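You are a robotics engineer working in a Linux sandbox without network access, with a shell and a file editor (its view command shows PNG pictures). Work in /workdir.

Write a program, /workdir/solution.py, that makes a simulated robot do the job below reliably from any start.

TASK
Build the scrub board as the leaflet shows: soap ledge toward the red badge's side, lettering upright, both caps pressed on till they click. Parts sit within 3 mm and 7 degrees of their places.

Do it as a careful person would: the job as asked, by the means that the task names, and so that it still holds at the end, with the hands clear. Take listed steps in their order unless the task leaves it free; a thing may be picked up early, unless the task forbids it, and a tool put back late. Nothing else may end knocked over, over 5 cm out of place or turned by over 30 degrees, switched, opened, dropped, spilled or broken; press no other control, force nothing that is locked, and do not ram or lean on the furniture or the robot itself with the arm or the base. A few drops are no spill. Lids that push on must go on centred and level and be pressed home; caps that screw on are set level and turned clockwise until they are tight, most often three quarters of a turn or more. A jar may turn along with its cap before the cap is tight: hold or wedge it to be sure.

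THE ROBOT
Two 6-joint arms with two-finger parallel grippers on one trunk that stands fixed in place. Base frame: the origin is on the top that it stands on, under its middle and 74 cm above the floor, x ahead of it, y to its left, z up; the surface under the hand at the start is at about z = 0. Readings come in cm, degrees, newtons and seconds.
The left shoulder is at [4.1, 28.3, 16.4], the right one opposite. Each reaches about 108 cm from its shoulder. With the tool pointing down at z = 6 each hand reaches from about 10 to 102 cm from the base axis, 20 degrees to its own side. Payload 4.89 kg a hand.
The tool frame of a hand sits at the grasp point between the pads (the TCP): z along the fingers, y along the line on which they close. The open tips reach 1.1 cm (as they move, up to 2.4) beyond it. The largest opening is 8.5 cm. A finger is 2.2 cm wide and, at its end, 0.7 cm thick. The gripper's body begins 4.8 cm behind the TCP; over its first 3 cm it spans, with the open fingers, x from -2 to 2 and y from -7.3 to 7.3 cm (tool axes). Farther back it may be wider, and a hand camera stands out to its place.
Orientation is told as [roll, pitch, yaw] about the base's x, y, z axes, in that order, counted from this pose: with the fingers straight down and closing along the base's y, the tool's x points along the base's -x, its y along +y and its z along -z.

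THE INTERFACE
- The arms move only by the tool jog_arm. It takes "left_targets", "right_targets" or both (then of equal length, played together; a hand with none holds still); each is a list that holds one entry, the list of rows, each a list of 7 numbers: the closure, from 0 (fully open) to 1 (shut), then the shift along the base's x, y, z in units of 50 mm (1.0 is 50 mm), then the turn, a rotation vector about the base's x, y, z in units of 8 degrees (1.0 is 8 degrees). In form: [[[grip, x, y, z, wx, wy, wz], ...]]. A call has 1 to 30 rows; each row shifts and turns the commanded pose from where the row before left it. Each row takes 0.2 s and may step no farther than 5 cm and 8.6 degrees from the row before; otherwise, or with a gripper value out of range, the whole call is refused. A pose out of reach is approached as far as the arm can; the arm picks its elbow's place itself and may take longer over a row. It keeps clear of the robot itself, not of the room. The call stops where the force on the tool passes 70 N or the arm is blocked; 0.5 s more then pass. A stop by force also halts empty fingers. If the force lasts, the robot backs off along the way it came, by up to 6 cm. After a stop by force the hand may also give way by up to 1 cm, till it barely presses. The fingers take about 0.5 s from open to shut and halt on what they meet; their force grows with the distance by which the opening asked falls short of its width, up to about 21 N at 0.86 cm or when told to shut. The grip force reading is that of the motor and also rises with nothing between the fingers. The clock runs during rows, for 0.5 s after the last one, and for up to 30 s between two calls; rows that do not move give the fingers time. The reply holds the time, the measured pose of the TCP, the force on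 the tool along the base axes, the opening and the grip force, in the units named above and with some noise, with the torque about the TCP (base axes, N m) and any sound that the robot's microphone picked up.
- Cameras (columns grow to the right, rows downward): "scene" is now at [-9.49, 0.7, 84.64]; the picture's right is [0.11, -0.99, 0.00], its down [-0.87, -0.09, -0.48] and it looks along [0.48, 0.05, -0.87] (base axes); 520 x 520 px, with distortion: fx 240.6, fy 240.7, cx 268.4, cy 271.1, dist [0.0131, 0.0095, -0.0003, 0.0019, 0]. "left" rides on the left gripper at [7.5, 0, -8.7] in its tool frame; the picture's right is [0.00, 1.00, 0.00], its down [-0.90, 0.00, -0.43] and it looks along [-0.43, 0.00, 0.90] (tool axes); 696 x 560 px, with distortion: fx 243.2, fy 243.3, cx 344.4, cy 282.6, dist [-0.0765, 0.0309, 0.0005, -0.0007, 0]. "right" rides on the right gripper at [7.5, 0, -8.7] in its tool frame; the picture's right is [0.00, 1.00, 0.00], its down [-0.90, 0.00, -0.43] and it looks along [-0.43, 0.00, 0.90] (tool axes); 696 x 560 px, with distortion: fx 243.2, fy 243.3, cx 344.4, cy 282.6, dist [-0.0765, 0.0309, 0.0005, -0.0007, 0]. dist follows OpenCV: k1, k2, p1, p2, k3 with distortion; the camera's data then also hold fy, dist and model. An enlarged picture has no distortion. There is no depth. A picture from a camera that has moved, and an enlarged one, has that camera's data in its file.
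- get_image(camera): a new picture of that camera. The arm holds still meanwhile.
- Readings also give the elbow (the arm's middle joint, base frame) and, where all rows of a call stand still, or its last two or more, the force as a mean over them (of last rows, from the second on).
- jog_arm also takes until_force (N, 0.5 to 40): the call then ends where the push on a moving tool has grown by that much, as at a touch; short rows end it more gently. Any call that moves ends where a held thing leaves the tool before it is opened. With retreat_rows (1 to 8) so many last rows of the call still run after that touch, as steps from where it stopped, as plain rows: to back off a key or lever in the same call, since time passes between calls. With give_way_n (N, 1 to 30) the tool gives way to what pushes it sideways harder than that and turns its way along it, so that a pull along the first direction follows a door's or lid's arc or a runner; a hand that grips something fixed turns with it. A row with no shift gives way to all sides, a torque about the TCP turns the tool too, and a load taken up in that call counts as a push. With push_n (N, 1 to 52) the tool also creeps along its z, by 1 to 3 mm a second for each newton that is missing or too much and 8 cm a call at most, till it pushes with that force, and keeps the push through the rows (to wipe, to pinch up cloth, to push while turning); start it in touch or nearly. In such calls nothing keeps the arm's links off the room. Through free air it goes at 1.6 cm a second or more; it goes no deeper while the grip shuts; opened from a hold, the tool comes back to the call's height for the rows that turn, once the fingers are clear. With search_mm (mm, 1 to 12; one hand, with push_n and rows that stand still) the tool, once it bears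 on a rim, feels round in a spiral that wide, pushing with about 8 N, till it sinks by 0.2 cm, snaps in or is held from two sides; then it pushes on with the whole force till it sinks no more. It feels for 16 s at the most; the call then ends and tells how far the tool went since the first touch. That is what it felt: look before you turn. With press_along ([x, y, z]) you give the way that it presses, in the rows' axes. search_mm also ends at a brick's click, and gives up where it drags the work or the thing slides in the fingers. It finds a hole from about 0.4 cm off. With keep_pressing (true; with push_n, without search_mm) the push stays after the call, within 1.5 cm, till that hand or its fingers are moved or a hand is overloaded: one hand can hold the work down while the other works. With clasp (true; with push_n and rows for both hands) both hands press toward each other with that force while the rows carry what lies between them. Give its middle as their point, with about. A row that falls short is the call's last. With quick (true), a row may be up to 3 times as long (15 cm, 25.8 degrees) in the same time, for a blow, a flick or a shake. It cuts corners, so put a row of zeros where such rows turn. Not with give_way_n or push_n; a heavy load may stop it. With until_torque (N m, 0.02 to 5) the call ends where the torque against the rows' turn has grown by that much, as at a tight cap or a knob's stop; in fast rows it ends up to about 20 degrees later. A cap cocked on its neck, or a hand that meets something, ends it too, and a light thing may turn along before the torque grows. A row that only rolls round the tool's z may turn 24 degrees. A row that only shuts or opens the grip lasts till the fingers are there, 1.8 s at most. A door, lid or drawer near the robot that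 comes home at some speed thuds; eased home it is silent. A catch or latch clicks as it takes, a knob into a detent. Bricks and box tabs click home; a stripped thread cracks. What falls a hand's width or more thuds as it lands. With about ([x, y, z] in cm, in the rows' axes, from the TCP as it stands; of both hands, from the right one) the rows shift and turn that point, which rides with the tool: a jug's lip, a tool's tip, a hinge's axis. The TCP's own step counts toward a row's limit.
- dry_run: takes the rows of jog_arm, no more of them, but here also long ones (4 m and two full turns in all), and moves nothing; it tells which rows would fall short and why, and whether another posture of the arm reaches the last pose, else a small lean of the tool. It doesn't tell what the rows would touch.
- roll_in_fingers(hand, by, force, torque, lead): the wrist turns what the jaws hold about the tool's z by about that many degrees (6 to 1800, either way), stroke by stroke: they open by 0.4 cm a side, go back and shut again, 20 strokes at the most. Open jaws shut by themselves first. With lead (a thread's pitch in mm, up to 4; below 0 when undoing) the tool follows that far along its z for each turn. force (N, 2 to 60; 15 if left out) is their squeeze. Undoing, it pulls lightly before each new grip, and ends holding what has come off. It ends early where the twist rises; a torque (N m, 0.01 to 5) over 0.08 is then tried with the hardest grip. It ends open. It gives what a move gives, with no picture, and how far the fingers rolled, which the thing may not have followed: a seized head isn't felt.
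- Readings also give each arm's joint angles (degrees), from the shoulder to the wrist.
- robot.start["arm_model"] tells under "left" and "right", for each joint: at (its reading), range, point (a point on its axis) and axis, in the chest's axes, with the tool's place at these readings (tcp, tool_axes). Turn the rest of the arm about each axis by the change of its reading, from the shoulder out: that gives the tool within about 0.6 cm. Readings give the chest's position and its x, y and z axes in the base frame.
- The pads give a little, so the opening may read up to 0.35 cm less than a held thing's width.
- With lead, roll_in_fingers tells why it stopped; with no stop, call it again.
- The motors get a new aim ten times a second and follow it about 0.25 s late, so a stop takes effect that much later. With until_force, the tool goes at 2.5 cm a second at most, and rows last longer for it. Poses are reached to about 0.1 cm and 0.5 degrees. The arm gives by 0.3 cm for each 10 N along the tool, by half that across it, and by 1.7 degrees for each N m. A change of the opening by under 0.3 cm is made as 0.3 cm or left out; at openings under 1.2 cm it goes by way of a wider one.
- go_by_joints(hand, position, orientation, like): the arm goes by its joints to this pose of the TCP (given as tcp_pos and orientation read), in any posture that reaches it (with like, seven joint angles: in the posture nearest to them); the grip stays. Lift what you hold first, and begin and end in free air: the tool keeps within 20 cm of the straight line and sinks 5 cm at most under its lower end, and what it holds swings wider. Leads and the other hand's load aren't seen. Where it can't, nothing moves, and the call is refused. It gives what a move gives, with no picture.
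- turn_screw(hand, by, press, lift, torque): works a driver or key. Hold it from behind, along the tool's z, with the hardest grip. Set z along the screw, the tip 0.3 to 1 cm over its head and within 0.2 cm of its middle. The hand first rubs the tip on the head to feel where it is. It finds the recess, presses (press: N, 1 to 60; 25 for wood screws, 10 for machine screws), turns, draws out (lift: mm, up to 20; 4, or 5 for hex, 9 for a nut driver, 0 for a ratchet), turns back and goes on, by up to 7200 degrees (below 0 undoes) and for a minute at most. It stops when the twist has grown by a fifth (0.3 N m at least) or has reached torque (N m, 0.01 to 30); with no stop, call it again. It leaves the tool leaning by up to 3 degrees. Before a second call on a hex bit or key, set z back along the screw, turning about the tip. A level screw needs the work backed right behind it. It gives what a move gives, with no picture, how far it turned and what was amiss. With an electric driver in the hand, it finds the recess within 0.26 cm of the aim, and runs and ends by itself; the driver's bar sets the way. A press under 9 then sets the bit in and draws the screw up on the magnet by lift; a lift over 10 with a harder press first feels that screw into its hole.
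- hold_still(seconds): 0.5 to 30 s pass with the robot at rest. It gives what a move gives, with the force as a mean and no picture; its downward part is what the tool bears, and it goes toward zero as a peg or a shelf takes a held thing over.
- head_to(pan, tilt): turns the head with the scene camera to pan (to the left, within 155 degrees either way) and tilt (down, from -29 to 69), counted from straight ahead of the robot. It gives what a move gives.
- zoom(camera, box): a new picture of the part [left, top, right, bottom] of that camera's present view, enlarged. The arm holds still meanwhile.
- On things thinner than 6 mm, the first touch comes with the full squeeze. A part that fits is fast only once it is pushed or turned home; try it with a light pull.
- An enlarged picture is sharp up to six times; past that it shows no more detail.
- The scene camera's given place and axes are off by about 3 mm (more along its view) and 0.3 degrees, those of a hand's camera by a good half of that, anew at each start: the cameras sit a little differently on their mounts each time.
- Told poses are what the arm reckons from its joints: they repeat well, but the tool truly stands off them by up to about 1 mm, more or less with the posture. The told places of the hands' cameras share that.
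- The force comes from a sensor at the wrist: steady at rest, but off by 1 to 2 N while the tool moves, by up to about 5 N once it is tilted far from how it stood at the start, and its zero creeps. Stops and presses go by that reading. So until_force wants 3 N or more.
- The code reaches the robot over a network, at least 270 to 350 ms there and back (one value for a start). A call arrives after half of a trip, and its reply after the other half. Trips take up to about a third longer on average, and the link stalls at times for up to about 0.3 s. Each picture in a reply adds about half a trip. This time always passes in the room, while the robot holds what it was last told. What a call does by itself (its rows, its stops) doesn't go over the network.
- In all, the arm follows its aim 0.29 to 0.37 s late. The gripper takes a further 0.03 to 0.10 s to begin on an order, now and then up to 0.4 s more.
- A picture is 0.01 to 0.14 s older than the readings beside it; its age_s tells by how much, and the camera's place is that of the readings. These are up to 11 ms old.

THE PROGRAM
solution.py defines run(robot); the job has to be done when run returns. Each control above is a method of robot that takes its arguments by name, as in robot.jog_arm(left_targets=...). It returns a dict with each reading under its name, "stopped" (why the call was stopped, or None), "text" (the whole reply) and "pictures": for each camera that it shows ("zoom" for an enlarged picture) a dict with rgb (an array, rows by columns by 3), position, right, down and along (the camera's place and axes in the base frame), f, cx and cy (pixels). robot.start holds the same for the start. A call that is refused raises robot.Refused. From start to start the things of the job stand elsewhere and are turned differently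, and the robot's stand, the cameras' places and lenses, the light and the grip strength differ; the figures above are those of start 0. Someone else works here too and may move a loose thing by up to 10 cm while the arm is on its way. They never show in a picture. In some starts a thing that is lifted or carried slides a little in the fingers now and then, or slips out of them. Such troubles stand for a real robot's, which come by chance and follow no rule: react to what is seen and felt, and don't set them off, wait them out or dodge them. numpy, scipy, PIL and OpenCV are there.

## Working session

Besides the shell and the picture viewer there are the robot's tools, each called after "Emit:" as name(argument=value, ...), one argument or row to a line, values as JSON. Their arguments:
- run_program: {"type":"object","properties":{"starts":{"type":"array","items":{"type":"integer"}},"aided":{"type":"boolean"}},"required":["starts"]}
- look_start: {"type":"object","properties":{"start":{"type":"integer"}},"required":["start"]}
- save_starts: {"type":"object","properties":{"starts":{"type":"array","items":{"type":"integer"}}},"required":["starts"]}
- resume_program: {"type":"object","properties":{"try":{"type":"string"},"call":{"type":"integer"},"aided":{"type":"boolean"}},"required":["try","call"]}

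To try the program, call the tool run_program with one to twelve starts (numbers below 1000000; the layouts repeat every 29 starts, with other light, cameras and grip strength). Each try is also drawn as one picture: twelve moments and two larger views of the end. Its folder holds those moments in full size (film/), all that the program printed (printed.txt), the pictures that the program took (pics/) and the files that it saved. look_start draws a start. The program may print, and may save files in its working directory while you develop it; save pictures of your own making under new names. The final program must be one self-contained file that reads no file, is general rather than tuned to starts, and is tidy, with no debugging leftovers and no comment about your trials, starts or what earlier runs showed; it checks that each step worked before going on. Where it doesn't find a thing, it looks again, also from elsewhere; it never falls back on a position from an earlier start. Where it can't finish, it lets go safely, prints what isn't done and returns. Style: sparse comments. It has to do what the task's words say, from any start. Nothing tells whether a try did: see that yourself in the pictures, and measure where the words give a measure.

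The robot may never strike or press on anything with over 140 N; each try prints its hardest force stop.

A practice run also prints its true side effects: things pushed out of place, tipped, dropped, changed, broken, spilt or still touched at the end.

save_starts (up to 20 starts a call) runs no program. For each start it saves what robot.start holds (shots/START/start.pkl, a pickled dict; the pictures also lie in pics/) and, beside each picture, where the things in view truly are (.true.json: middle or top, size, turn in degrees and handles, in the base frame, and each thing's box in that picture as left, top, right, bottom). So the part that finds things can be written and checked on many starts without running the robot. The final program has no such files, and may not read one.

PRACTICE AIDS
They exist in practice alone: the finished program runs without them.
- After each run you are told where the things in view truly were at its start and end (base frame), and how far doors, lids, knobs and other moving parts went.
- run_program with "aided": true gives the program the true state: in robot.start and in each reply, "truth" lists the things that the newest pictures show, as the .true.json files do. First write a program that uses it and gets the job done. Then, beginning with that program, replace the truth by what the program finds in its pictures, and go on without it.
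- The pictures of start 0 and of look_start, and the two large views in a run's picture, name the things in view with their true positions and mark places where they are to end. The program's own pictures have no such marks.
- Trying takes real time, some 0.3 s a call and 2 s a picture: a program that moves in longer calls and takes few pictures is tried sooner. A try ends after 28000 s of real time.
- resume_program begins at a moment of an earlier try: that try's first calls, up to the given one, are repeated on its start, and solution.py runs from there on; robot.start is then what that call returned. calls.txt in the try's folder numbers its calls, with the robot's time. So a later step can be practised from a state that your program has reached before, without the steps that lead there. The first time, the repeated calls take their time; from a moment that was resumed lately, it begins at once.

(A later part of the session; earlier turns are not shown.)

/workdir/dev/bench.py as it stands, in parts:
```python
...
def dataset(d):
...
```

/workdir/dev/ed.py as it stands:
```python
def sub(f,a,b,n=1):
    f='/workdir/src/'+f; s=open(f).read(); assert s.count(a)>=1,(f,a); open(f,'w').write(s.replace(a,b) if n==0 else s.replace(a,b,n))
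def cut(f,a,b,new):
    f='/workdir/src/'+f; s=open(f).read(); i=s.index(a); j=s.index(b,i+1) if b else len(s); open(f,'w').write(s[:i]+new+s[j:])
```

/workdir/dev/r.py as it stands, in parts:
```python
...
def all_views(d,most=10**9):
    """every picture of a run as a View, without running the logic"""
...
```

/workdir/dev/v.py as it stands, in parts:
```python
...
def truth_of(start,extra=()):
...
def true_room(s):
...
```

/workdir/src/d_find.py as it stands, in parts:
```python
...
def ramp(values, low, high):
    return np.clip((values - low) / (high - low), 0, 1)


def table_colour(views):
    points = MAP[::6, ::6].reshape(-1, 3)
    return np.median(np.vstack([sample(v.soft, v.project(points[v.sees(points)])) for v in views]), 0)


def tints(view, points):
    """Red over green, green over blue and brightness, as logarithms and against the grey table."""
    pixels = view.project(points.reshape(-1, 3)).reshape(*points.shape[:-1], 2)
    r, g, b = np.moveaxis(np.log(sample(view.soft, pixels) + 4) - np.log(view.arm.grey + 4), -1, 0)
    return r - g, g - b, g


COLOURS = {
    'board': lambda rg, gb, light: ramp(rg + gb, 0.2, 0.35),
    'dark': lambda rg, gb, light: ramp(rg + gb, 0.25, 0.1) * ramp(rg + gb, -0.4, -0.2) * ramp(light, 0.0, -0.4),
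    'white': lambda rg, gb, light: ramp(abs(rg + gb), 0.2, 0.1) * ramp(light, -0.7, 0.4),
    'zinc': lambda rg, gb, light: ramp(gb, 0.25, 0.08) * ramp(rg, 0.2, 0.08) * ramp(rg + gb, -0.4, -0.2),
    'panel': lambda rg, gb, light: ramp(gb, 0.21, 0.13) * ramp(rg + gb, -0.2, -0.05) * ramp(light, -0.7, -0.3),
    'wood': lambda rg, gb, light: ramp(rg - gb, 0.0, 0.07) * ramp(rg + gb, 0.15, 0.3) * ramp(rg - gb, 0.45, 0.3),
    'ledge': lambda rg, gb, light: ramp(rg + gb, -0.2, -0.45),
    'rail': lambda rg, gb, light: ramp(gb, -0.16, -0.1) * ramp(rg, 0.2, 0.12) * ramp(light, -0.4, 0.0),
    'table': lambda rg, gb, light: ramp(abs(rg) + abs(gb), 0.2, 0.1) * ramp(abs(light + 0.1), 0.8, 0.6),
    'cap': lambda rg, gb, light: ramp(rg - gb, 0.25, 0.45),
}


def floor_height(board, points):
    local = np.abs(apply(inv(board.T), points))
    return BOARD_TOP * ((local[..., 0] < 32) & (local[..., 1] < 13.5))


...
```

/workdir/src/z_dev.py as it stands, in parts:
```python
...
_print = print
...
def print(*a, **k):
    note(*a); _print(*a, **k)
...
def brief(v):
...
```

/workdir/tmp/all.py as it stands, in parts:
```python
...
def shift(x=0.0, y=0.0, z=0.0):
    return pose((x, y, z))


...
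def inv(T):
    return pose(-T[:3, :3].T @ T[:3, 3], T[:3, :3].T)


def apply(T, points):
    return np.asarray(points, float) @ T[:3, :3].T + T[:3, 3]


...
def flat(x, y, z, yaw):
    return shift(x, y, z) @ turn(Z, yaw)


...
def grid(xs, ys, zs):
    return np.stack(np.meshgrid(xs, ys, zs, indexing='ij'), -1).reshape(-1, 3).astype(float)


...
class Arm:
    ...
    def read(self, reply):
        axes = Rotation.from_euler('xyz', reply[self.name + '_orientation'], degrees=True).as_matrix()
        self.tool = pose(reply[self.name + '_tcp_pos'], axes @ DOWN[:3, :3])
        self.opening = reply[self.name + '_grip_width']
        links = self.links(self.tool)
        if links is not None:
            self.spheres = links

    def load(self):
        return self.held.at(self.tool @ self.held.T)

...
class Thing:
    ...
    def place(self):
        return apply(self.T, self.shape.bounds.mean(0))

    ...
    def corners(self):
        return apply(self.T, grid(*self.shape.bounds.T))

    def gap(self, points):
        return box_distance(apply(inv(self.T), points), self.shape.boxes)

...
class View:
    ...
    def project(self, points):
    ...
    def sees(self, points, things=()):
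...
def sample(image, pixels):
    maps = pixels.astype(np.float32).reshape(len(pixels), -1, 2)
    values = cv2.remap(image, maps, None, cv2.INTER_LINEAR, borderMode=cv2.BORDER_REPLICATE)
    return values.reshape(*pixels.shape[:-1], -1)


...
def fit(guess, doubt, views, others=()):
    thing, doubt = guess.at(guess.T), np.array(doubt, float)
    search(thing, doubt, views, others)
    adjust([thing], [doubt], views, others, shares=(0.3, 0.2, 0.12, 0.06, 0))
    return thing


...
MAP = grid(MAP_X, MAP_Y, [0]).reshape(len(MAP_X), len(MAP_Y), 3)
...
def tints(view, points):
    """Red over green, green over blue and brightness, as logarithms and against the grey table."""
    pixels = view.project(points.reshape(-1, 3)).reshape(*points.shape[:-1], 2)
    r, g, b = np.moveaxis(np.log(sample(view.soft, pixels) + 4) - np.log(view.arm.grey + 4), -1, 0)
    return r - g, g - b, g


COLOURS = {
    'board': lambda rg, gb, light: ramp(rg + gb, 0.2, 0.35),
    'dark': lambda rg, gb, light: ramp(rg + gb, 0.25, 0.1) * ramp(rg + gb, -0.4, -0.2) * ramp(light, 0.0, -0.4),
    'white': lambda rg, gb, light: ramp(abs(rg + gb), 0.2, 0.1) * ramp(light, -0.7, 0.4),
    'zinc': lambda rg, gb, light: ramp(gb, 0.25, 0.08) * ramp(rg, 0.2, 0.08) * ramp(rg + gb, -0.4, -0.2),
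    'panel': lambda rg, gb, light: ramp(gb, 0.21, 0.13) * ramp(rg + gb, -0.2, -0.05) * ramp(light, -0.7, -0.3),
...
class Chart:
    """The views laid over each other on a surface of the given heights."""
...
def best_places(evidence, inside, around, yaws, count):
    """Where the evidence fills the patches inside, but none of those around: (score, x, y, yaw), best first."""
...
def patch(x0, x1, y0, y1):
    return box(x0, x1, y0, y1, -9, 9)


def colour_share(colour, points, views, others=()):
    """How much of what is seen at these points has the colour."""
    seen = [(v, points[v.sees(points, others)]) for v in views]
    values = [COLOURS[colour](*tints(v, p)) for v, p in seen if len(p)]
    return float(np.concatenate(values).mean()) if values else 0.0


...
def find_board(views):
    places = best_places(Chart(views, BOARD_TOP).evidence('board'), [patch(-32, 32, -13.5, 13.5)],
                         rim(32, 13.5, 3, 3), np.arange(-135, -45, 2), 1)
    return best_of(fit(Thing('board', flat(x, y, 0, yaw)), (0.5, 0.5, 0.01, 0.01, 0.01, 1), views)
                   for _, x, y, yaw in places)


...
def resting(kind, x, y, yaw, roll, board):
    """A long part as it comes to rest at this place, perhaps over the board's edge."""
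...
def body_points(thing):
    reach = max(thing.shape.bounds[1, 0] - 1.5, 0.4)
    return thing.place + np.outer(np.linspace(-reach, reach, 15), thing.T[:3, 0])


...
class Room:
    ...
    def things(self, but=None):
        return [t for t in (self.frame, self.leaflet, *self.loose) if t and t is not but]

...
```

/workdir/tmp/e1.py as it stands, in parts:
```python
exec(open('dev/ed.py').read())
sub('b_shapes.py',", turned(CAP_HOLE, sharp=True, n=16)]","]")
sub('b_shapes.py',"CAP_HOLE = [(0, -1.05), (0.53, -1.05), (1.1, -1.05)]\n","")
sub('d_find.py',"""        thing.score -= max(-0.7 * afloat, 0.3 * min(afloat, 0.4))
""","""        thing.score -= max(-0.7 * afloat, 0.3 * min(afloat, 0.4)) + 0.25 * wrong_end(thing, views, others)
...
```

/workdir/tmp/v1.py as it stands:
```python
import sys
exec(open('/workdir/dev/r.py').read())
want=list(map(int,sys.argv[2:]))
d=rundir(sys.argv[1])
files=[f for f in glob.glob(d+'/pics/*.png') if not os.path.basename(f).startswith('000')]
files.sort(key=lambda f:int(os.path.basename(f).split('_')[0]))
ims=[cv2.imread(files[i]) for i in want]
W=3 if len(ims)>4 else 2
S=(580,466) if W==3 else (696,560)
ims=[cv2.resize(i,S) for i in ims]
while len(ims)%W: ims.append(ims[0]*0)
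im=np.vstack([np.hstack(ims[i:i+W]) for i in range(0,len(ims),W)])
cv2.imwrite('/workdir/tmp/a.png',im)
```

View /workdir/tmp/b.png

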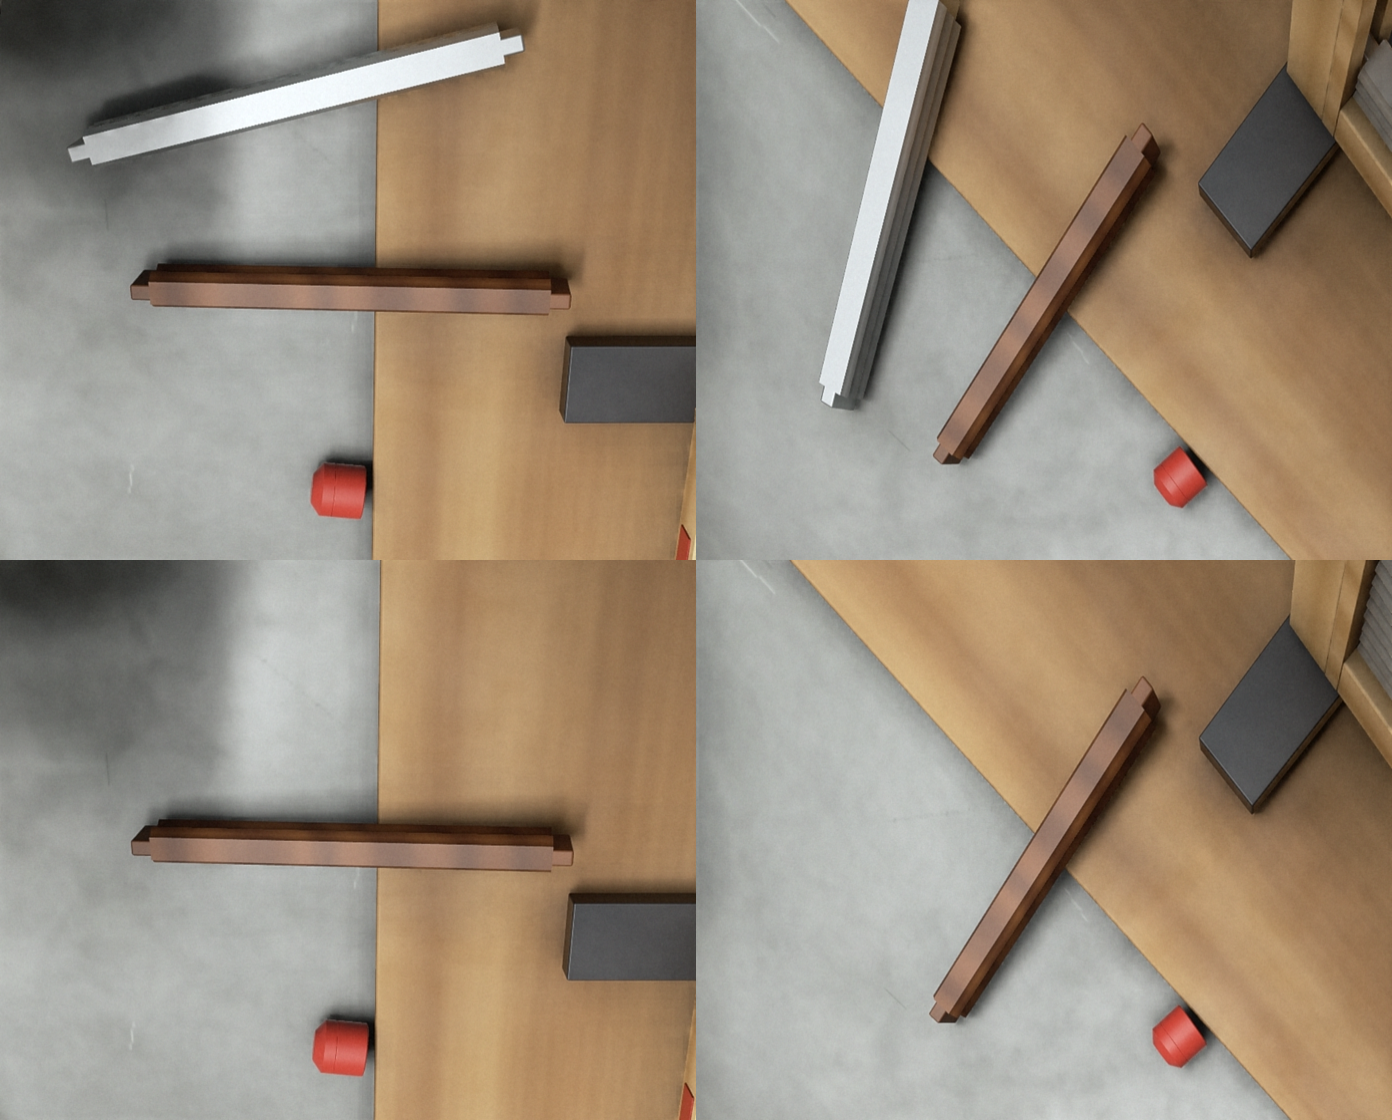

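View /workdir/tmp/a.png

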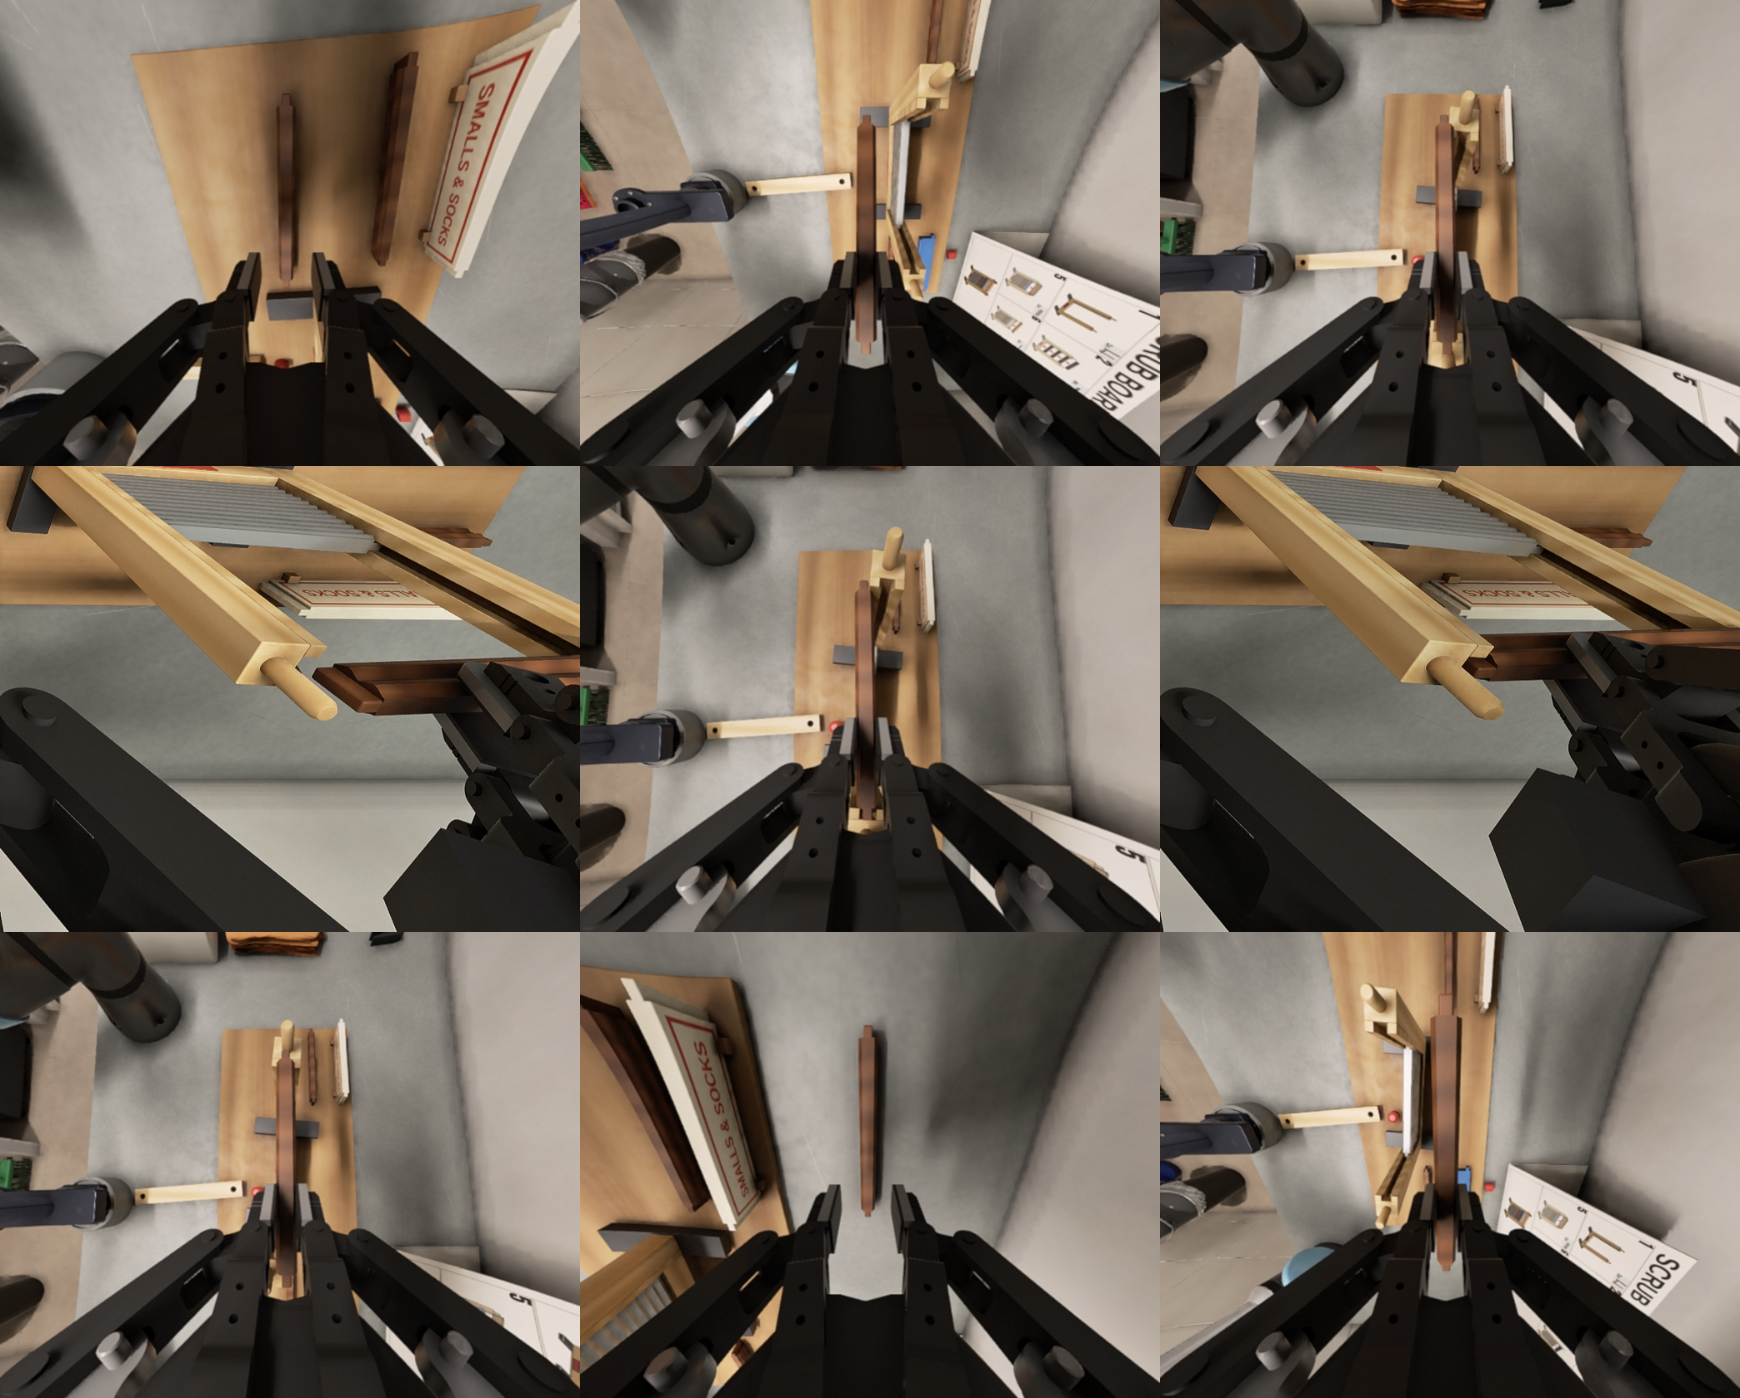

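```bash
cd /workdir; cat > tmp/t7.py <<'EOF'
exec(open('/workdir/dev/r.py').read())
R,V=all_views(256,45)
T=true_room(256)
board=find_board(V[:8])
for vs in ([V[43],V[44]],):
    t=resting('wood',17.64,20.52,0.8,0,board)
    f=fit(t,(0.7,0.35,0.35,4,1,2),vs); f=fit(f,(0.25,0.15,0.2,5,1,0.7),vs)
    print(brief(f),colour_share('wood',body_points(f),vs))
    for v in vs:
        print(v.arm.name,v.arm.grey); print(np.array(tints(v,body_points(f))))
EOF
python3 tmp/t7.py; cat dev/bench.py
```

```text
wood 0.62 (17.59 20.38 1.56|0.7 -5.8 0.2) 0.33745577931404114
left [167.83 158.18 143.23]
[[ 0.15  0.18  0.15  0.13  0.15  0.16  0.12  0.17  0.16  0.16  0.15  0.16  0.15  0.17  0.14]
 [ 0.02  0.04  0.03  0.03  0.02  0.06  0.01  0.06  0.03  0.02  0.08  0.05  0.03  0.05  0.03]
 [-0.43 -0.24 -0.17 -0.2  -0.21 -0.12 -0.19 -0.11 -0.26 -0.29 -0.17 -0.24 -0.27 -0.23 -0.34]]
left [167.83 158.18 143.23]
[[ 0.16  0.18  0.17  0.15  0.16  0.18  0.15  0.19  0.16  0.15  0.16  0.15  0.16  0.17  0.16]
 [ 0.02  0.08  0.05  0.03  0.04  0.07  0.02  0.08  0.03  0.02  0.06  0.04  0.06  0.07  0.02]
 [-0.32 -0.18 -0.22 -0.26 -0.24 -0.15 -0.22 -0.16 -0.28 -0.27 -0.19 -0.28 -0.3  -0.31 -0.42]]
exec(open('/workdir/dev/r.py').read())
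def dataset(d):
    s=int(d.split('start')[-1]); ex=[]
    if os.path.exists(d+'/survey.pkl'):
        B=Builder(type('R',(),dict(start=pickle.load(open(f'/workdir/shots/{s%29}/start.pkl','rb')))))
        V=[]
        for o in pickle.load(open(d+'/survey.pkl','rb')):
            a=B.arms[o['hand']=='right']; b=B.other(a); a.tool=o['tool']; b.tool=o['other']; b.spheres=b.links(b.tool); V.append(B.view(a,a.tool,o['pic'])); ex+=o['truth'] or []
        for a in B.arms: a.grey=table_colour([v for v in V if v.arm is a])
    else:
        R,V=all_views(d,8); B=Builder(type('R',(),dict(start=pickle.load(open(f'/workdir/shots/{s%29}/start.pkl','rb'))))); 
    f=f'/workdir/tmp/truth{s%29}.json'
    return s,B,V,truth_of(s,ex+(json.load(open(f)) if os.path.exists(f) else []))
def one(d):
    s,B,V,tr=dataset(d); t0=time.time()
    B.board=find_board(V); B.frame=find_frame(frame_shape(0),V,B.board); B.leaflet=find_leaflet(V,B.board)
    if B.leaflet.score<0.5: B.leaflet=None
    sure,doubted=[],[]
    def fake(part):
        t=min((t for t in tr if t['kind']==part.kind),key=lambda t:np.linalg.norm(part.place-t['centre']),default=None)
        ok=t is not None and np.linalg.norm(part.place-t['centre'])<1.5
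        doubted.append('%s%.2f%s'%(part.kind,part.score,'+' if ok else '-(%d,%d)'%tuple(part.place[:2])))
        B.loose=[o for o in B.loose if o is not part]+([part] if ok else [])
        return (part if ok else None),[]
    B.inspect=fake
    B.locate_parts(V)
    out=[]
    for t in tr:
        if t['kind'] in LIES or t['kind']=='cap':
            e=min([np.linalg.norm(p.place-t['centre']) for p in B.loose if p.kind==t['kind']],default=99)
            if e>(0.9 if t['kind']=='cap' else 0.4): out.append('MISS %s(%d,%d) %.1f'%(t['kind'],*t['centre'][:2],e))
    for p in B.loose:
        if min([np.linalg.norm(p.place-t['centre']) for t in tr if t['kind']==p.kind],default=99)>1.5: out.append('EXTRA %s%.2f(%d,%d)'%(p.kind,p.score,*p.place[:2]))
    return '%d(%d) b%.2f f%.2f l%.2f n%d %s %s %ds'%(s,s%29,B.board.score,B.frame.score,B.leaflet.score if B.leaflet else 0,len(B.loose),' '.join(out),' '.join(doubted),time.time()-t0)
if __name__=='__main__':
    import multiprocessing as mp
    ds=[d for a in sys.argv[1:] for d in sorted(glob.glob('/workdir/runs/'+a))]
    with mp.Pool(2) as p:
        for r in p.imap(one,ds): _print(r)
```

```bash
cd /workdir; cat > tmp/t8.py <<'EOF'
exec(open('/workdir/dev/r.py').read())
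def mode(views):
    points = MAP[::6, ::6].reshape(-1, 3)
    logs = np.log(np.vstack([sample(v.soft, v.project(points[v.sees(points)])) for v in views]) + 4)
    hues = np.diff(logs)
    near = np.ones(len(hues), bool)
    for reach in (0.15, 0.08, 0.05, 0.05):
        near = np.linalg.norm(hues - np.median(hues[near], 0), axis=1) < reach
    return np.exp(np.median(logs[near], 0)) - 4, near.mean()
for d in sorted(glob.glob('/workdir/runs/01[789]*')):
    if not os.path.exists(d+'/log.pkl'): continue
    R,V=all_views(d,8)
    o=[]
    for a in R.arms:
        m,n=mode([v for v in V if v.arm is a]); l=np.log(a.grey+4)-np.log(m+4)
        o.append('%s %.2f bias rg %.2f gb %.2f L %.2f'%(m.round(0),n,l[0]-l[1],l[1]-l[2],l[1]))
    _print(d[-12:],*o)
EOF
python3 tmp/t8.py
```

```text
017_start203 [168. 166. 184.] 0.57 bias rg 0.06 gb 0.06 L -0.01 [156. 163. 162.] 0.62 bias rg 0.07 gb 0.08 L -0.04
017_start204 [185. 189. 183.] 0.59 bias rg 0.09 gb 0.08 L -0.08 [176. 172. 159.] 0.63 bias rg 0.09 gb 0.10 L -0.01
017_start205 [147. 152. 150.] 0.60 bias rg 0.07 gb 0.05 L -0.04 [143. 145. 143.] 0.61 bias rg 0.08 gb 0.08 L -0.03
017_start206 [149. 161. 159.] 0.61 bias rg 0.06 gb 0.07 L -0.03 [161. 169. 167.] 0.61 bias rg 0.07 gb 0.08 L -0.04
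017_start208 [134. 146. 153.] 0.60 bias rg 0.06 gb 0.08 L -0.02 [153. 160. 162.] 0.63 bias rg 0.06 gb 0.08 L -0.02
017_start211 [152. 159. 154.] 0.62 bias rg 0.07 gb 0.06 L -0.04 [160. 159. 152.] 0.62 bias rg 0.07 gb 0.09 L -0.04
017_start215 [150. 152. 147.] 0.61 bias rg 0.06 gb 0.06 L -0.03 [141. 143. 139.] 0.62 bias rg 0.07 gb 0.09 L -0.03
017_start231 [141. 142. 134.] 0.61 bias rg 0.06 gb 0.07 L -0.02 [145. 145. 138.] 0.62 bias rg 0.08 gb 0.09 L -0.03Traceback (most recent call last):
  File "/workdir/tmp/t8.py", line 12, in <module>
    R,V=all_views(d,8)
        ~~~~~~~~~^^^^^
  File "<string>", line 44, in all_views
  File "/workdir/tmp/all.py", line 578, in table_colour
    return np.median(np.vstack([sample(v.soft, v.project(points[v.sees(points)])) for v in views]), 0)
                     ~~~~~~~~~^^^^^^^^^^^^^^^^^^^^^^^^^^^^^^^^^^^^^^^^^^^^^^^^^^^^^^^^^^^^^^^^^^^^
    return _nx.concatenate(arrs, 0, dtype=dtype, casting=casting)
           ~~~~~~~~~~~~~~~^^^^^^^^^^^^^^^^^^^^^^^^^^^^^^^^^^^^^^^
ValueError: need at least one array to concatenate
```

```bash
cd /workdir; cat > tmp/e2.py <<'EOF'
exec(open('dev/ed.py').read())
cut('d_find.py','def table_colour(views):','def tints','''def table_colour(views):
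    """The colour of the commonest hue on the ground."""
    points = MAP[::6, ::6].reshape(-1, 3)
    colours = np.vstack([sample(v.soft, v.project(points[v.sees(points)])) for v in views])
    hues, common = np.diff(np.log(colours + 4)), slice(None)
    for reach in (0.15, 0.08, 0.05, 0.05):
        common = np.linalg.norm(hues - np.median(hues[common], 0), axis=1) < reach
    return np.median(colours[common], 0)


''')
EOF
python3 tmp/e2.py; cat > tmp/t9.py <<'EOF'
__name__='x'
exec(open('/workdir/dev/bench.py').read())
S=collections.defaultdict(list)
for d in sorted(glob.glob('/workdir/runs/009*')+glob.glob('/workdir/runs/017*')+glob.glob('/workdir/runs/019*')):
    try: s,B,V,tr=dataset(d)
    except Exception as e: _print(d,e); continue
    T=true_room(s)
    def add(k,pts,others):
        for v in V:
            p=pts[v.sees(pts,others)&(np.linalg.norm((pts-v.eye)[:,:2],axis=1)<30)]
            if len(p)>4: S[k].append(np.median(np.array(tints(v,p)),axis=1))
    for t in T.loose:
        pts=body_points(t); 
        if t.kind!='cap': pts[:,2]+=t.corners[:,2].max()-t.place[2]-0.3
        add(t.kind,pts,T.things(t))
    add('dark',apply(T.frame.T,grid([-8.8,8.8],[-5,-4,-3,3,4,5],[1.27])),T.things())
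    for c in (-25,-10,10,25): add('board',apply(T.board.T,grid(c+np.arange(-5,6,2),[-12,-8,-4,0,4,8,12],[0.9])),T.things())
    for c in (-20,0,20):
        add('table',grid([14,16],c+np.arange(-8,9,2),[0]),T.things()); add('table',grid([57,60],c+np.arange(-8,9,2)+15,[0]),T.things())
    add('white',apply(T.leaflet.T,grid(np.arange(-20,21,2),[0],[0.6,1.2])),T.loose+[T.frame])
pickle.dump(dict(S),open('/workdir/tmp/col.pkl','wb'))
for k,a in S.items():
    a=np.array(a); q=lambda x:np.percentile(x,[1,5,50,95,99])
    _print('%-6s %4d'%(k,len(a)),'rg',q(a[:,0]),'gb',q(a[:,1]),'sum',q(a[:,0]+a[:,1]),'dif',q(a[:,0]-a[:,1]),'L',q(a[:,2]))
EOF
python3 tmp/t9.py
```

```text
zinc    441 rg [-0.02 -0.01  0.01  0.04  0.09] gb [-0.07 -0.05 -0.02  0.03  0.09] sum [-0.08 -0.05 -0.01  0.07  0.15] dif [-0.09  0.01  0.03  0.05  0.06] L [-0.29 -0.    0.35  0.51  0.54]
wood    317 rg [0.2  0.21 0.31 0.39 0.42] gb [0.09 0.09 0.18 0.32 0.36] sum [0.29 0.31 0.5  0.71 0.78] dif [0.04 0.06 0.12 0.14 0.15] L [-1.17 -0.94 -0.42 -0.09 -0.04]
ledge   109 rg [-0.44 -0.42 -0.38 -0.28 -0.23] gb [-0.46 -0.45 -0.38 -0.29 -0.24] sum [-0.89 -0.87 -0.77 -0.57 -0.48] dif [-0.05 -0.03  0.01  0.04  0.05] L [-0.62 -0.51 -0.1   0.04  0.08]
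panel    88 rg [-0.    0.01  0.03  0.2   0.23] gb [-0.01 -0.01  0.04  0.11  0.11] sum [-0.01  0.01  0.07  0.27  0.29] dif [-0.09 -0.05  0.01  0.14  0.17] L [-0.04  0.06  0.35  0.47  0.48]
rail    125 rg [0.   0.03 0.07 0.11 0.12] gb [0.05 0.09 0.14 0.21 0.22] sum [0.09 0.13 0.22 0.31 0.34] dif [-0.13 -0.11 -0.07 -0.03 -0.02] L [0.22 0.24 0.35 0.44 0.47]
cap     223 rg [0.34 0.44 0.78 0.91 1.1 ] gb [0.01 0.02 0.09 0.12 0.15] sum [0.36 0.47 0.87 1.02 1.25] dif [0.33 0.42 0.69 0.8  0.96] L [-1.46 -0.76 -0.45 -0.05  0.07]
board   556 rg [0.17 0.19 0.22 0.25 0.26] gb [0.24 0.25 0.28 0.3  0.32] sum [0.42 0.45 0.5  0.55 0.57] dif [-0.1  -0.09 -0.05 -0.03 -0.02] L [-0.4  -0.28 -0.04  0.1   0.14]
table   397 rg [-0.01 -0.01  0.    0.22  0.26] gb [-0.03 -0.02 -0.    0.25  0.31] sum [-0.03 -0.02 -0.    0.47  0.57] dif [-0.06 -0.02  0.    0.02  0.03] L [-0.56 -0.17  0.07  0.27  0.3 ]
white    81 rg [-0.01  0.    0.03  0.04  0.05] gb [-0.02 -0.02  0.    0.03  0.04] sum [-0.02 -0.    0.03  0.07  0.08] dif [-0.01  0.    0.02  0.04  0.04] L [-0.08 -0.04  0.32  0.42  0.46]
```

```bash
cd /workdir; cat > tmp/e2.py <<'EOF'
exec(open('dev/ed.py').read())
cut('d_find.py','COLOURS = {','def floor_height','''COLOURS = {
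    'board': lambda rg, gb, light: ramp(rg + gb, 0.3, 0.45),
    'dark': lambda rg, gb, light: ramp(rg + gb, 0.35, 0.2) * ramp(rg + gb, -0.4, -0.2) * ramp(light, 0.0, -0.4),
    'white': lambda rg, gb, light: ramp(abs(rg + gb), 0.2, 0.1) * ramp(light, -0.7, 0.4),
    'zinc': lambda rg, gb, light: ramp(gb, 0.27, 0.12) * ramp(rg, 0.23, 0.1) * ramp(rg + gb, -0.35, -0.15),
    'panel': lambda rg, gb, light: ramp(gb, 0.26, 0.16) * ramp(rg + gb, -0.1, 0.03) * ramp(light, -0.7, -0.3),
    'wood': lambda rg, gb, light: ramp(rg - gb, 0.0, 0.07) * ramp(rg + gb, 0.13, 0.27) * ramp(rg - gb, 0.36, 0.22),
    'ledge': lambda rg, gb, light: ramp(rg + gb, -0.2, -0.45),
    'rail': lambda rg, gb, light: ramp(gb, -0.06, 0.02) * ramp(rg, 0.25, 0.16) * ramp(light, -0.4, 0.0),
    'table': lambda rg, gb, light: ramp(abs(rg) + abs(gb), 0.15, 0.08) * ramp(abs(light + 0.1), 0.8, 0.6),
    'cap': lambda rg, gb, light: ramp(rg - gb, 0.25, 0.45),
}


''')
EOF
python3 tmp/e2.py; time python3 dev/bench.py '009*' '017*' '019*' 2>&1 | cut -c1-170
```

```text
100(13) b0.72 f0.74 l0.00 n12 MISS panel(55,10) 0.4 panel0.60+ 15s
101(14) b0.62 f0.72 l0.84 n11 MISS zinc(16,28) 25.1 zinc0.58-(49,35) zinc0.42-(15,31) zinc0.34-(52,-13) 13s
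102(15) b0.68 f0.76 l0.00 n12  wood0.62+ 13s
103(16) b0.59 f0.68 l0.81 n12  panel0.60+ zinc0.58+ wood0.55+ 18s
104(17) b0.63 f0.73 l0.00 n12   12s
105(18) b0.59 f0.70 l0.00 n11 MISS zinc(21,30) 0.6 MISS zinc(32,30) 10.8 MISS ledge(40,-14) 0.4 zinc0.61+ zinc0.60+ wood0.58+ zinc0.56+ zinc0.45-(32,32) zinc0.37-(5,34) z
106(19) b0.49 f0.67 l0.00 n12 MISS zinc(37,25) 0.4 panel0.62+ zinc0.61+ wood0.55+ 16s
107(20) b0.78 f0.80 l0.54 n12   10s
108(21) b0.55 f0.66 l0.00 n12 MISS zinc(16,-19) 1.2 zinc0.59+ panel0.58+ zinc0.56+ 15s
109(22) b0.66 f0.71 l0.78 n12  wood0.60+ 12s
110(23) b0.57 f0.64 l0.00 n12 MISS zinc(26,-14) 0.4 MISS wood(26,30) 0.4 MISS wood(38,33) 0.4 rail0.61+ ledge0.59+ zinc0.57+ zinc0.53+ wood0.50+ zinc0.50+ 15s
111(24) b0.55 f0.56 l0.00 n12 MISS zinc(15,27) 0.5 MISS zinc(26,-14) 0.7 MISS ledge(40,-14) 0.7 MISS rail(11,-5) 0.4 wood0.62+ zinc0.62+ rail0.61+ wood0.59+ zinc0.58+ zin
203(0) b0.54 f0.61 l0.66 n12 MISS zinc(31,-19) 0.5 MISS zinc(26,-19) 0.5 MISS wood(37,-19) 0.7 MISS rail(19,-1) 0.4  14s
204(1) b0.67 f0.73 l0.86 n12 MISS zinc(37,35) 0.6 zinc0.56+ 14s
205(2) b0.54 f0.55 l0.67 n12 MISS zinc(31,-14) 0.5 MISS zinc(26,-14) 0.5 MISS wood(30,38) 0.5 MISS wood(37,-14) 0.7 wood0.59+ rail0.58+ wood0.53+ zinc0.52+ 16s
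206(3) b0.58 f0.67 l0.79 n12 MISS zinc(13,28) 0.6 zinc0.58+ 18s
208(5) b0.66 f0.75 l0.84 n12 MISS zinc(18,31) 0.6 zinc0.61+ wood0.60+ 17s
211(8) b0.59 f0.65 l0.79 n12 MISS zinc(31,-19) 0.4 MISS zinc(26,-19) 0.4 MISS wood(37,-19) 0.6 MISS rail(26,3) 0.4 rail0.61+ wood0.55+ 16s
215(12) b0.56 f0.65 l0.80 n12 MISS zinc(36,26) 0.5 wood0.60+ zinc0.56+ 16s
231(28) b0.68 f0.72 l0.85 n12 MISS wood(37,-19) 0.4  13s
205(2) b0.54 f0.54 l0.67 n12 MISS zinc(31,-14) 0.5 MISS zinc(26,-14) 0.5 MISS wood(30,38) 0.5 MISS wood(37,-14) 0.7 MISS ledge(45,-14) 0.6 panel0.62+ wood0.60+ wood0.59+ 
215(12) b0.55 f0.64 l0.81 n12  wood0.59+ zinc0.55+ 16s
235(3) b0.54 f0.68 l0.74 n12 MISS rail(15,-6) 0.5 rail0.62+ wood0.61+ 14s
244(12) b0.60 f0.67 l0.84 n12 MISS zinc(30,-17) 0.4 MISS zinc(25,-17) 0.4 MISS ledge(44,-18) 0.5 MISS rail(17,1) 1.2 zinc0.57+ rail0.54+ 16s
251(19) b0.57 f0.62 l0.83 n12  zinc0.60+ 14s
252(20) b0.76 f0.72 l0.00 n12  panel0.59+ wood0.58+ 16s
253(21) b0.63 f0.65 l0.00 n12 MISS panel(41,26) 0.4 wood0.60+ panel0.59+ zinc0.56+ 18s
256(24) b0.55 f0.57 l0.00 n12 MISS zinc(32,30) 0.4 MISS wood(32,-14) 0.6 wood0.62+ rail0.60+ zinc0.56+ 14s
real	3m44.988s
user	7m14.590s
sys	0m5.588s
```

```bash
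cd /workdir; cat > tmp/t10.py <<'EOF'
exec(open('/workdir/dev/r.py').read())
for s in range(29):
    tr=truth_of(s,json.load(open(f'/workdir/tmp/truth{s}.json')) if os.path.exists(f'/workdir/tmp/truth{s}.json') else ())
    l=[t for t in tr if t['kind']=='leaflet']; b=[t for t in tr if t['kind']=='board']
    _print(s,[(np.round(t['centre']).tolist(),round(t['yaw'])) for t in b+l],end='; ')
EOF
python3 tmp/t10.py; echo; grep -h -E "^      leaflet" runs/019*/log.txt | sort | uniq | cut -c1-70 | awk 'NR%4==0'; grep -L "leaflet" runs/01[789]*/log.txt; python3 tmp/v1.py 256 0 1 4 5 6 7
```

```text
0 [([37.0, 3.0, 1.0], -90)]; 1 [([37.0, 13.0, 1.0], -90), ([62.0, -13.0, 13.0], -91)]; 2 [([37.0, 8.0, 1.0], -90), ([64.0, -22.0, 13.0], -91)]; 3 [([37.0, 3.0, 1.0], -90), ([64.0, -29.0, 13.0], -93)]; 4 [([37.0, 3.0, 1.0], -90)]; 5 [([31.0, 4.0, 1.0], -90), ([58.0, -33.0, 13.0], -85)]; 6 [([32.0, 3.0, 1.0], -90), ([58.0, -30.0, 13.0], -87)]; 7 [([37.0, 3.0, 1.0], -90), ([64.0, -16.0, 13.0], -90)]; 8 [([37.0, 3.0, 1.0], -90), ([64.0, -28.0, 13.0], -88)]; 9 []; 10 [([32.0, 7.0, 1.0], -89), ([59.0, -23.0, 13.0], -92)]; 11 [([38.0, 3.0, 1.0], -89), ([64.0, -24.0, 13.0], -90)]; 12 []; 13 [([37.0, 8.0, 1.0], -90), ([64.0, -23.0, 13.0], -90)]; 14 [([38.0, 13.0, 1.0], -89), ([63.0, -17.0, 13.0], -91)]; 15 [([37.0, 3.0, 1.0], -90), ([63.0, -30.0, 13.0], -94)]; 16 [([38.0, 3.0, 1.0], -90), ([64.0, -30.0, 13.0], -90)]; 17 [([37.0, 3.0, 1.0], -90), ([63.0, -27.0, 13.0], -88)]; 18 [([32.0, 8.0, 1.0], -90), ([60.0, -27.0, 13.0], -90)]; 19 [([37.0, 3.0, 1.0], -90), ([62.0, -27.0, 13.0], -90)]; 20 [([26.0, 2.0, 1.0], -88), ([54.0, -28.0, 13.0], -88)]; 21 [([26.0, 4.0, 1.0], -88), ([54.0, -25.0, 13.0], -90)]; 22 [([32.0, 8.0, 1.0], -90), ([57.0, -19.0, 13.0], -89)]; 23 [([32.0, 8.0, 1.0], -90), ([60.0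, -25.0, 13.0], -91)]; 24 [([32.0, 8.0, 1.0], -90), ([59.0, -21.0, 13.0], -88)]; 25 [([37.0, 3.0, 1.0], -90), ([63.0, -34.0, 13.0], -90)]; 26 [([37.0, 3.0, 1.0], -90)]; 27 [([64.0, -30.0, 13.0], -90)]; 28 [([37.0, 3.0, 1.0], -90)]; 
      leaflet 0.86 (52.37 -27.01 0.42|-90.1 0.0 -30.3)
      leaflet 0.88 (44.30 -24.90 0.51|-89.8 -0.1 -30.2)
      leaflet 0.88 (49.65 -21.63 0.50|-88.7 -0.2 -30.0)
      leaflet 0.89 (44.31 -24.90 0.51|-89.8 -0.1 -30.1)
      leaflet 0.89 (49.65 -21.63 0.51|-88.7 -0.2 -30.0)
      leaflet 0.90 (49.64 -21.65 0.53|-88.6 -0.1 -30.1)
runs/017_start204/log.txt
runs/017_start231/log.txt
runs/018_start235/log.txt
runs/018_start244/log.txt
runs/018_start251/log.txt
runs/019_start244/log.txt
```

View /workdir/tmp/a.png

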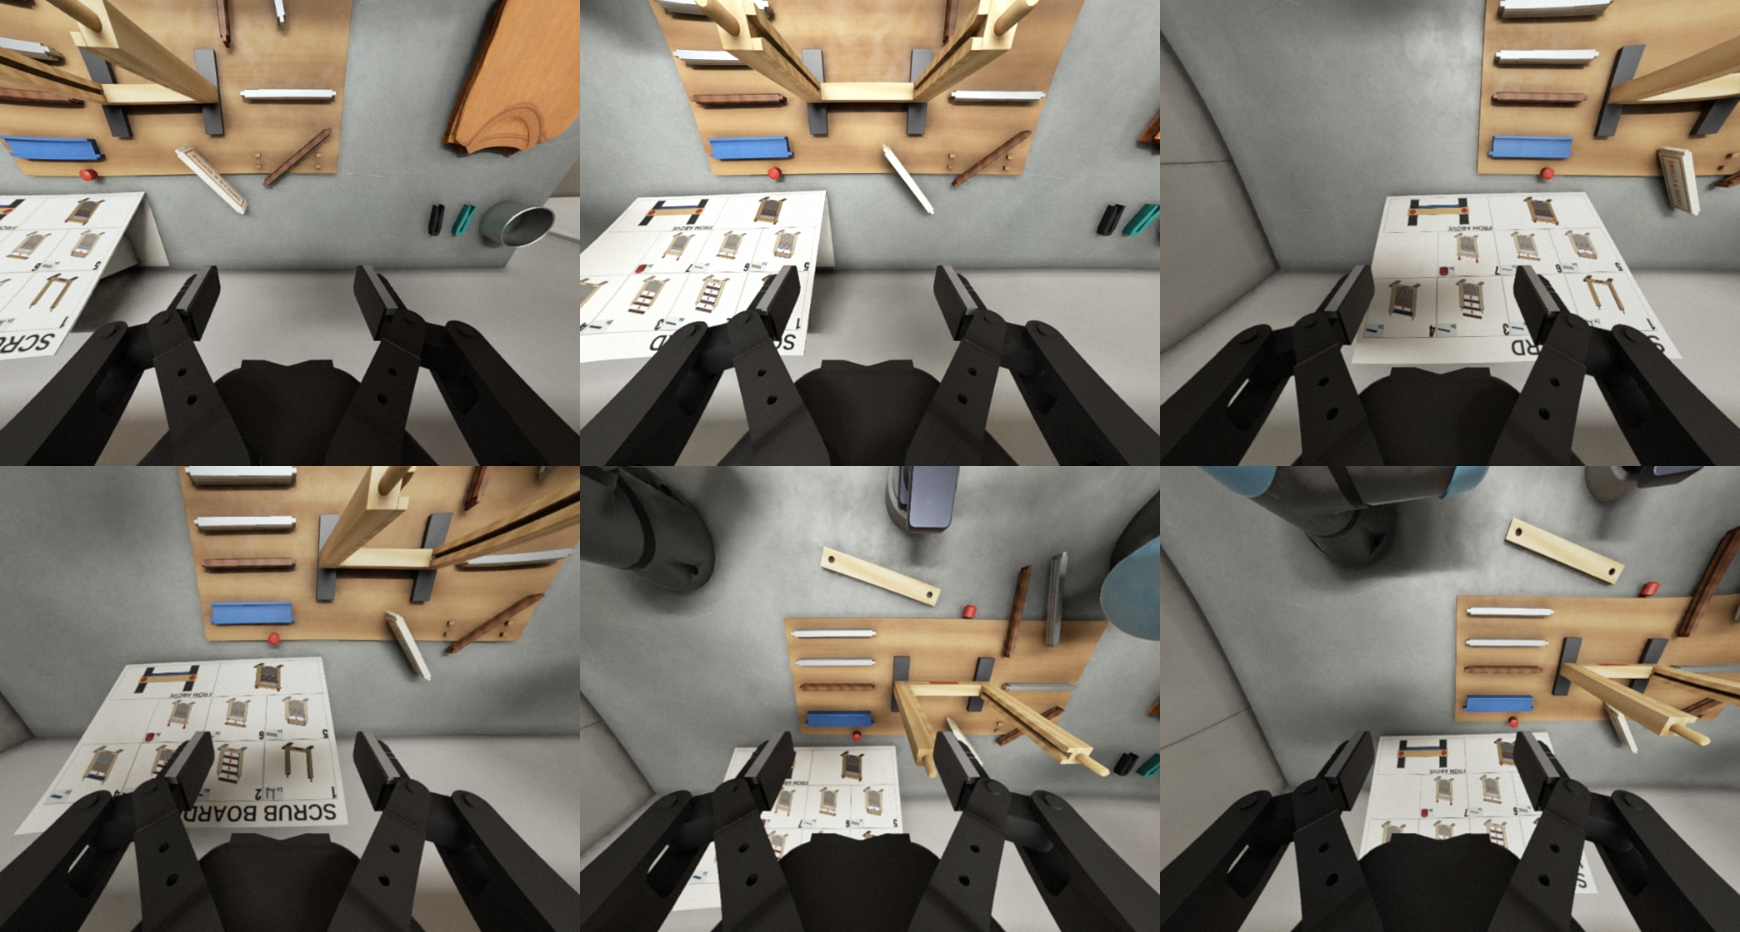

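```bash
cd /workdir; cat > tmp/t11.py <<'EOF'
__name__='x'
exec(open('/workdir/dev/bench.py').read())
def cands(views, board, lo, hi, mode):
    COLOURS['white']=lambda rg, gb, light: ramp(abs(rg + gb), 0.2, 0.1) * ramp(light, lo, hi)
    evidence = Chart(views, 0.0).evidence('white')
    evidence[board.gap(MAP.reshape(-1, 3)).reshape(evidence.shape) < 1] = np.percentile(evidence, 70)
    around = [patch(-21, 0, -1.2, 0), patch(0, 21, -1.2, 0), patch(-26, -22, 0, 2), patch(22, 26, 0, 2)]
    if mode==1: around=[patch(x, x+10.5, -1.0, 0) for x in (-21,-10.5,0,10.5)]+[patch(-24, -21.5, 0, 1.5), patch(21.5, 24, 0, 1.5)]
    return best_places(evidence, [patch(-21, 21, 0, 2 if mode==0 else 1.0)], around, np.arange(-120, -60, 2), 8)
for d in sorted(glob.glob('/workdir/runs/009*')+glob.glob('/workdir/runs/017*')+glob.glob('/workdir/runs/019*')):
    s,B,V,tr=dataset(d); board=find_board(V); l=[t for t in tr if t['kind']=='leaflet']
    if not l: continue
    T=flat(*l[0]['centre'][:2],0,l[0]['yaw'])@shift(0,-9.65,0); o=[]
    for lo,hi,mode in ((-0.7,0.4,0),(-0.1,0.5,0),(-0.7,0.6,1),(-0.2,0.5,1)):
        c=cands(V,board,lo,hi,mode); e=[apply(inv(T),[x,y,0]) for _,x,y,_ in c]
        k=[i for i,q in enumerate(e) if abs(q[0])<4 and abs(q[1])<1.5]
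        o.append('%d %.2f (%.1f %.1f)'%(k[0],c[k[0]][0],*e[k[0]][:2]) if k else '-')
    _print(s,' | '.join('%-20s'%x for x in o))
EOF
python3 tmp/t11.py
```

```text
100 -                    | 0 0.41 (0.7 0.0)     | 2 0.21 (1.0 0.3)     | 0 0.39 (1.0 0.3)    
101 2 0.25 (1.2 0.2)     | 0 0.44 (0.7 0.2)     | 2 0.22 (0.7 0.5)     | 0 0.41 (0.7 0.5)    
102 -                    | 0 0.37 (1.2 0.1)     | 2 0.22 (1.0 0.3)     | 0 0.38 (0.7 0.3)    
103 4 0.25 (1.2 0.2)     | 0 0.36 (0.7 0.4)     | 2 0.21 (1.0 0.4)     | 0 0.36 (0.5 0.4)    
104 -                    | 0 0.34 (1.3 0.3)     | 2 0.22 (1.1 0.4)     | 0 0.37 (1.1 0.4)    
105 -                    | 0 0.38 (1.1 0.2)     | 2 0.21 (0.6 0.5)     | 0 0.38 (0.6 0.5)    
106 -                    | 0 0.36 (0.9 0.2)     | 2 0.23 (0.9 0.2)     | 0 0.37 (0.6 0.2)    
107 -                    | 0 0.35 (1.0 0.1)     | 2 0.22 (1.0 0.3)     | 0 0.38 (0.8 0.3)    
108 -                    | 0 0.26 (1.3 0.4)     | 5 0.15 (1.1 0.4)     | 0 0.27 (0.8 0.4)    
109 4 0.20 (1.7 0.2)     | 0 0.34 (1.2 0.2)     | 2 0.21 (0.9 0.2)     | 0 0.34 (0.9 0.4)    
110 -                    | 0 0.33 (1.3 0.2)     | 2 0.18 (1.1 0.4)     | 0 0.33 (0.8 0.4)    
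111 7 0.20 (1.3 -0.2)    | 0 0.36 (1.3 0.0)     | 2 0.19 (0.8 0.1)     | 0 0.34 (0.8 0.3)    
204 3 0.18 (1.0 0.2)     | 0 0.36 (0.5 0.2)     | 2 0.18 (0.5 0.4)     | 0 0.34 (0.5 0.4)    
205 1 0.28 (-0.2 -0.2)   | 0 0.46 (0.1 -0.2)    | 2 0.21 (0.1 0.0)     | 0 0.39 (0.3 0.1)    
206 2 0.25 (1.4 0.2)     | 0 0.34 (1.2 0.2)     | 2 0.22 (0.7 0.4)     | 0 0.36 (0.7 0.4)    
208 3 0.22 (-0.5 0.1)    | 0 0.28 (-0.5 0.1)    | 2 0.22 (-0.2 0.3)    | 0 0.30 (-0.5 0.3)   
211 1 0.27 (1.4 0.0)     | 0 0.38 (1.2 0.1)     | 1 0.23 (0.7 0.1)     | 0 0.38 (0.7 0.1)    
205 1 0.28 (-0.2 -0.2)   | 0 0.46 (-0.4 -0.2)   | 2 0.21 (0.1 0.0)     | 0 0.38 (0.6 0.1)    
235 2 0.27 (1.4 0.7)     | 0 0.40 (1.2 0.7)     | 1 0.24 (0.7 0.9)     | 0 0.41 (0.7 0.9)    
251 2 0.26 (1.6 0.2)     | 0 0.36 (0.9 0.4)     | 1 0.25 (0.6 0.4)     | 0 0.39 (0.6 0.4)    
252 -                    | 0 0.28 (1.0 0.3)     | -                    | 0 0.31 (0.5 0.3)    
253 -                    | 0 0.31 (0.8 0.1)     | 2 0.19 (0.3 0.4)     | 0 0.32 (0.3 0.4)    
256 6 0.19 (0.3 0.1)     | 0 0.36 (1.0 0.3)     | 2 0.20 (0.5 0.3)     | 0 0.35 (0.5 0.3)    
```

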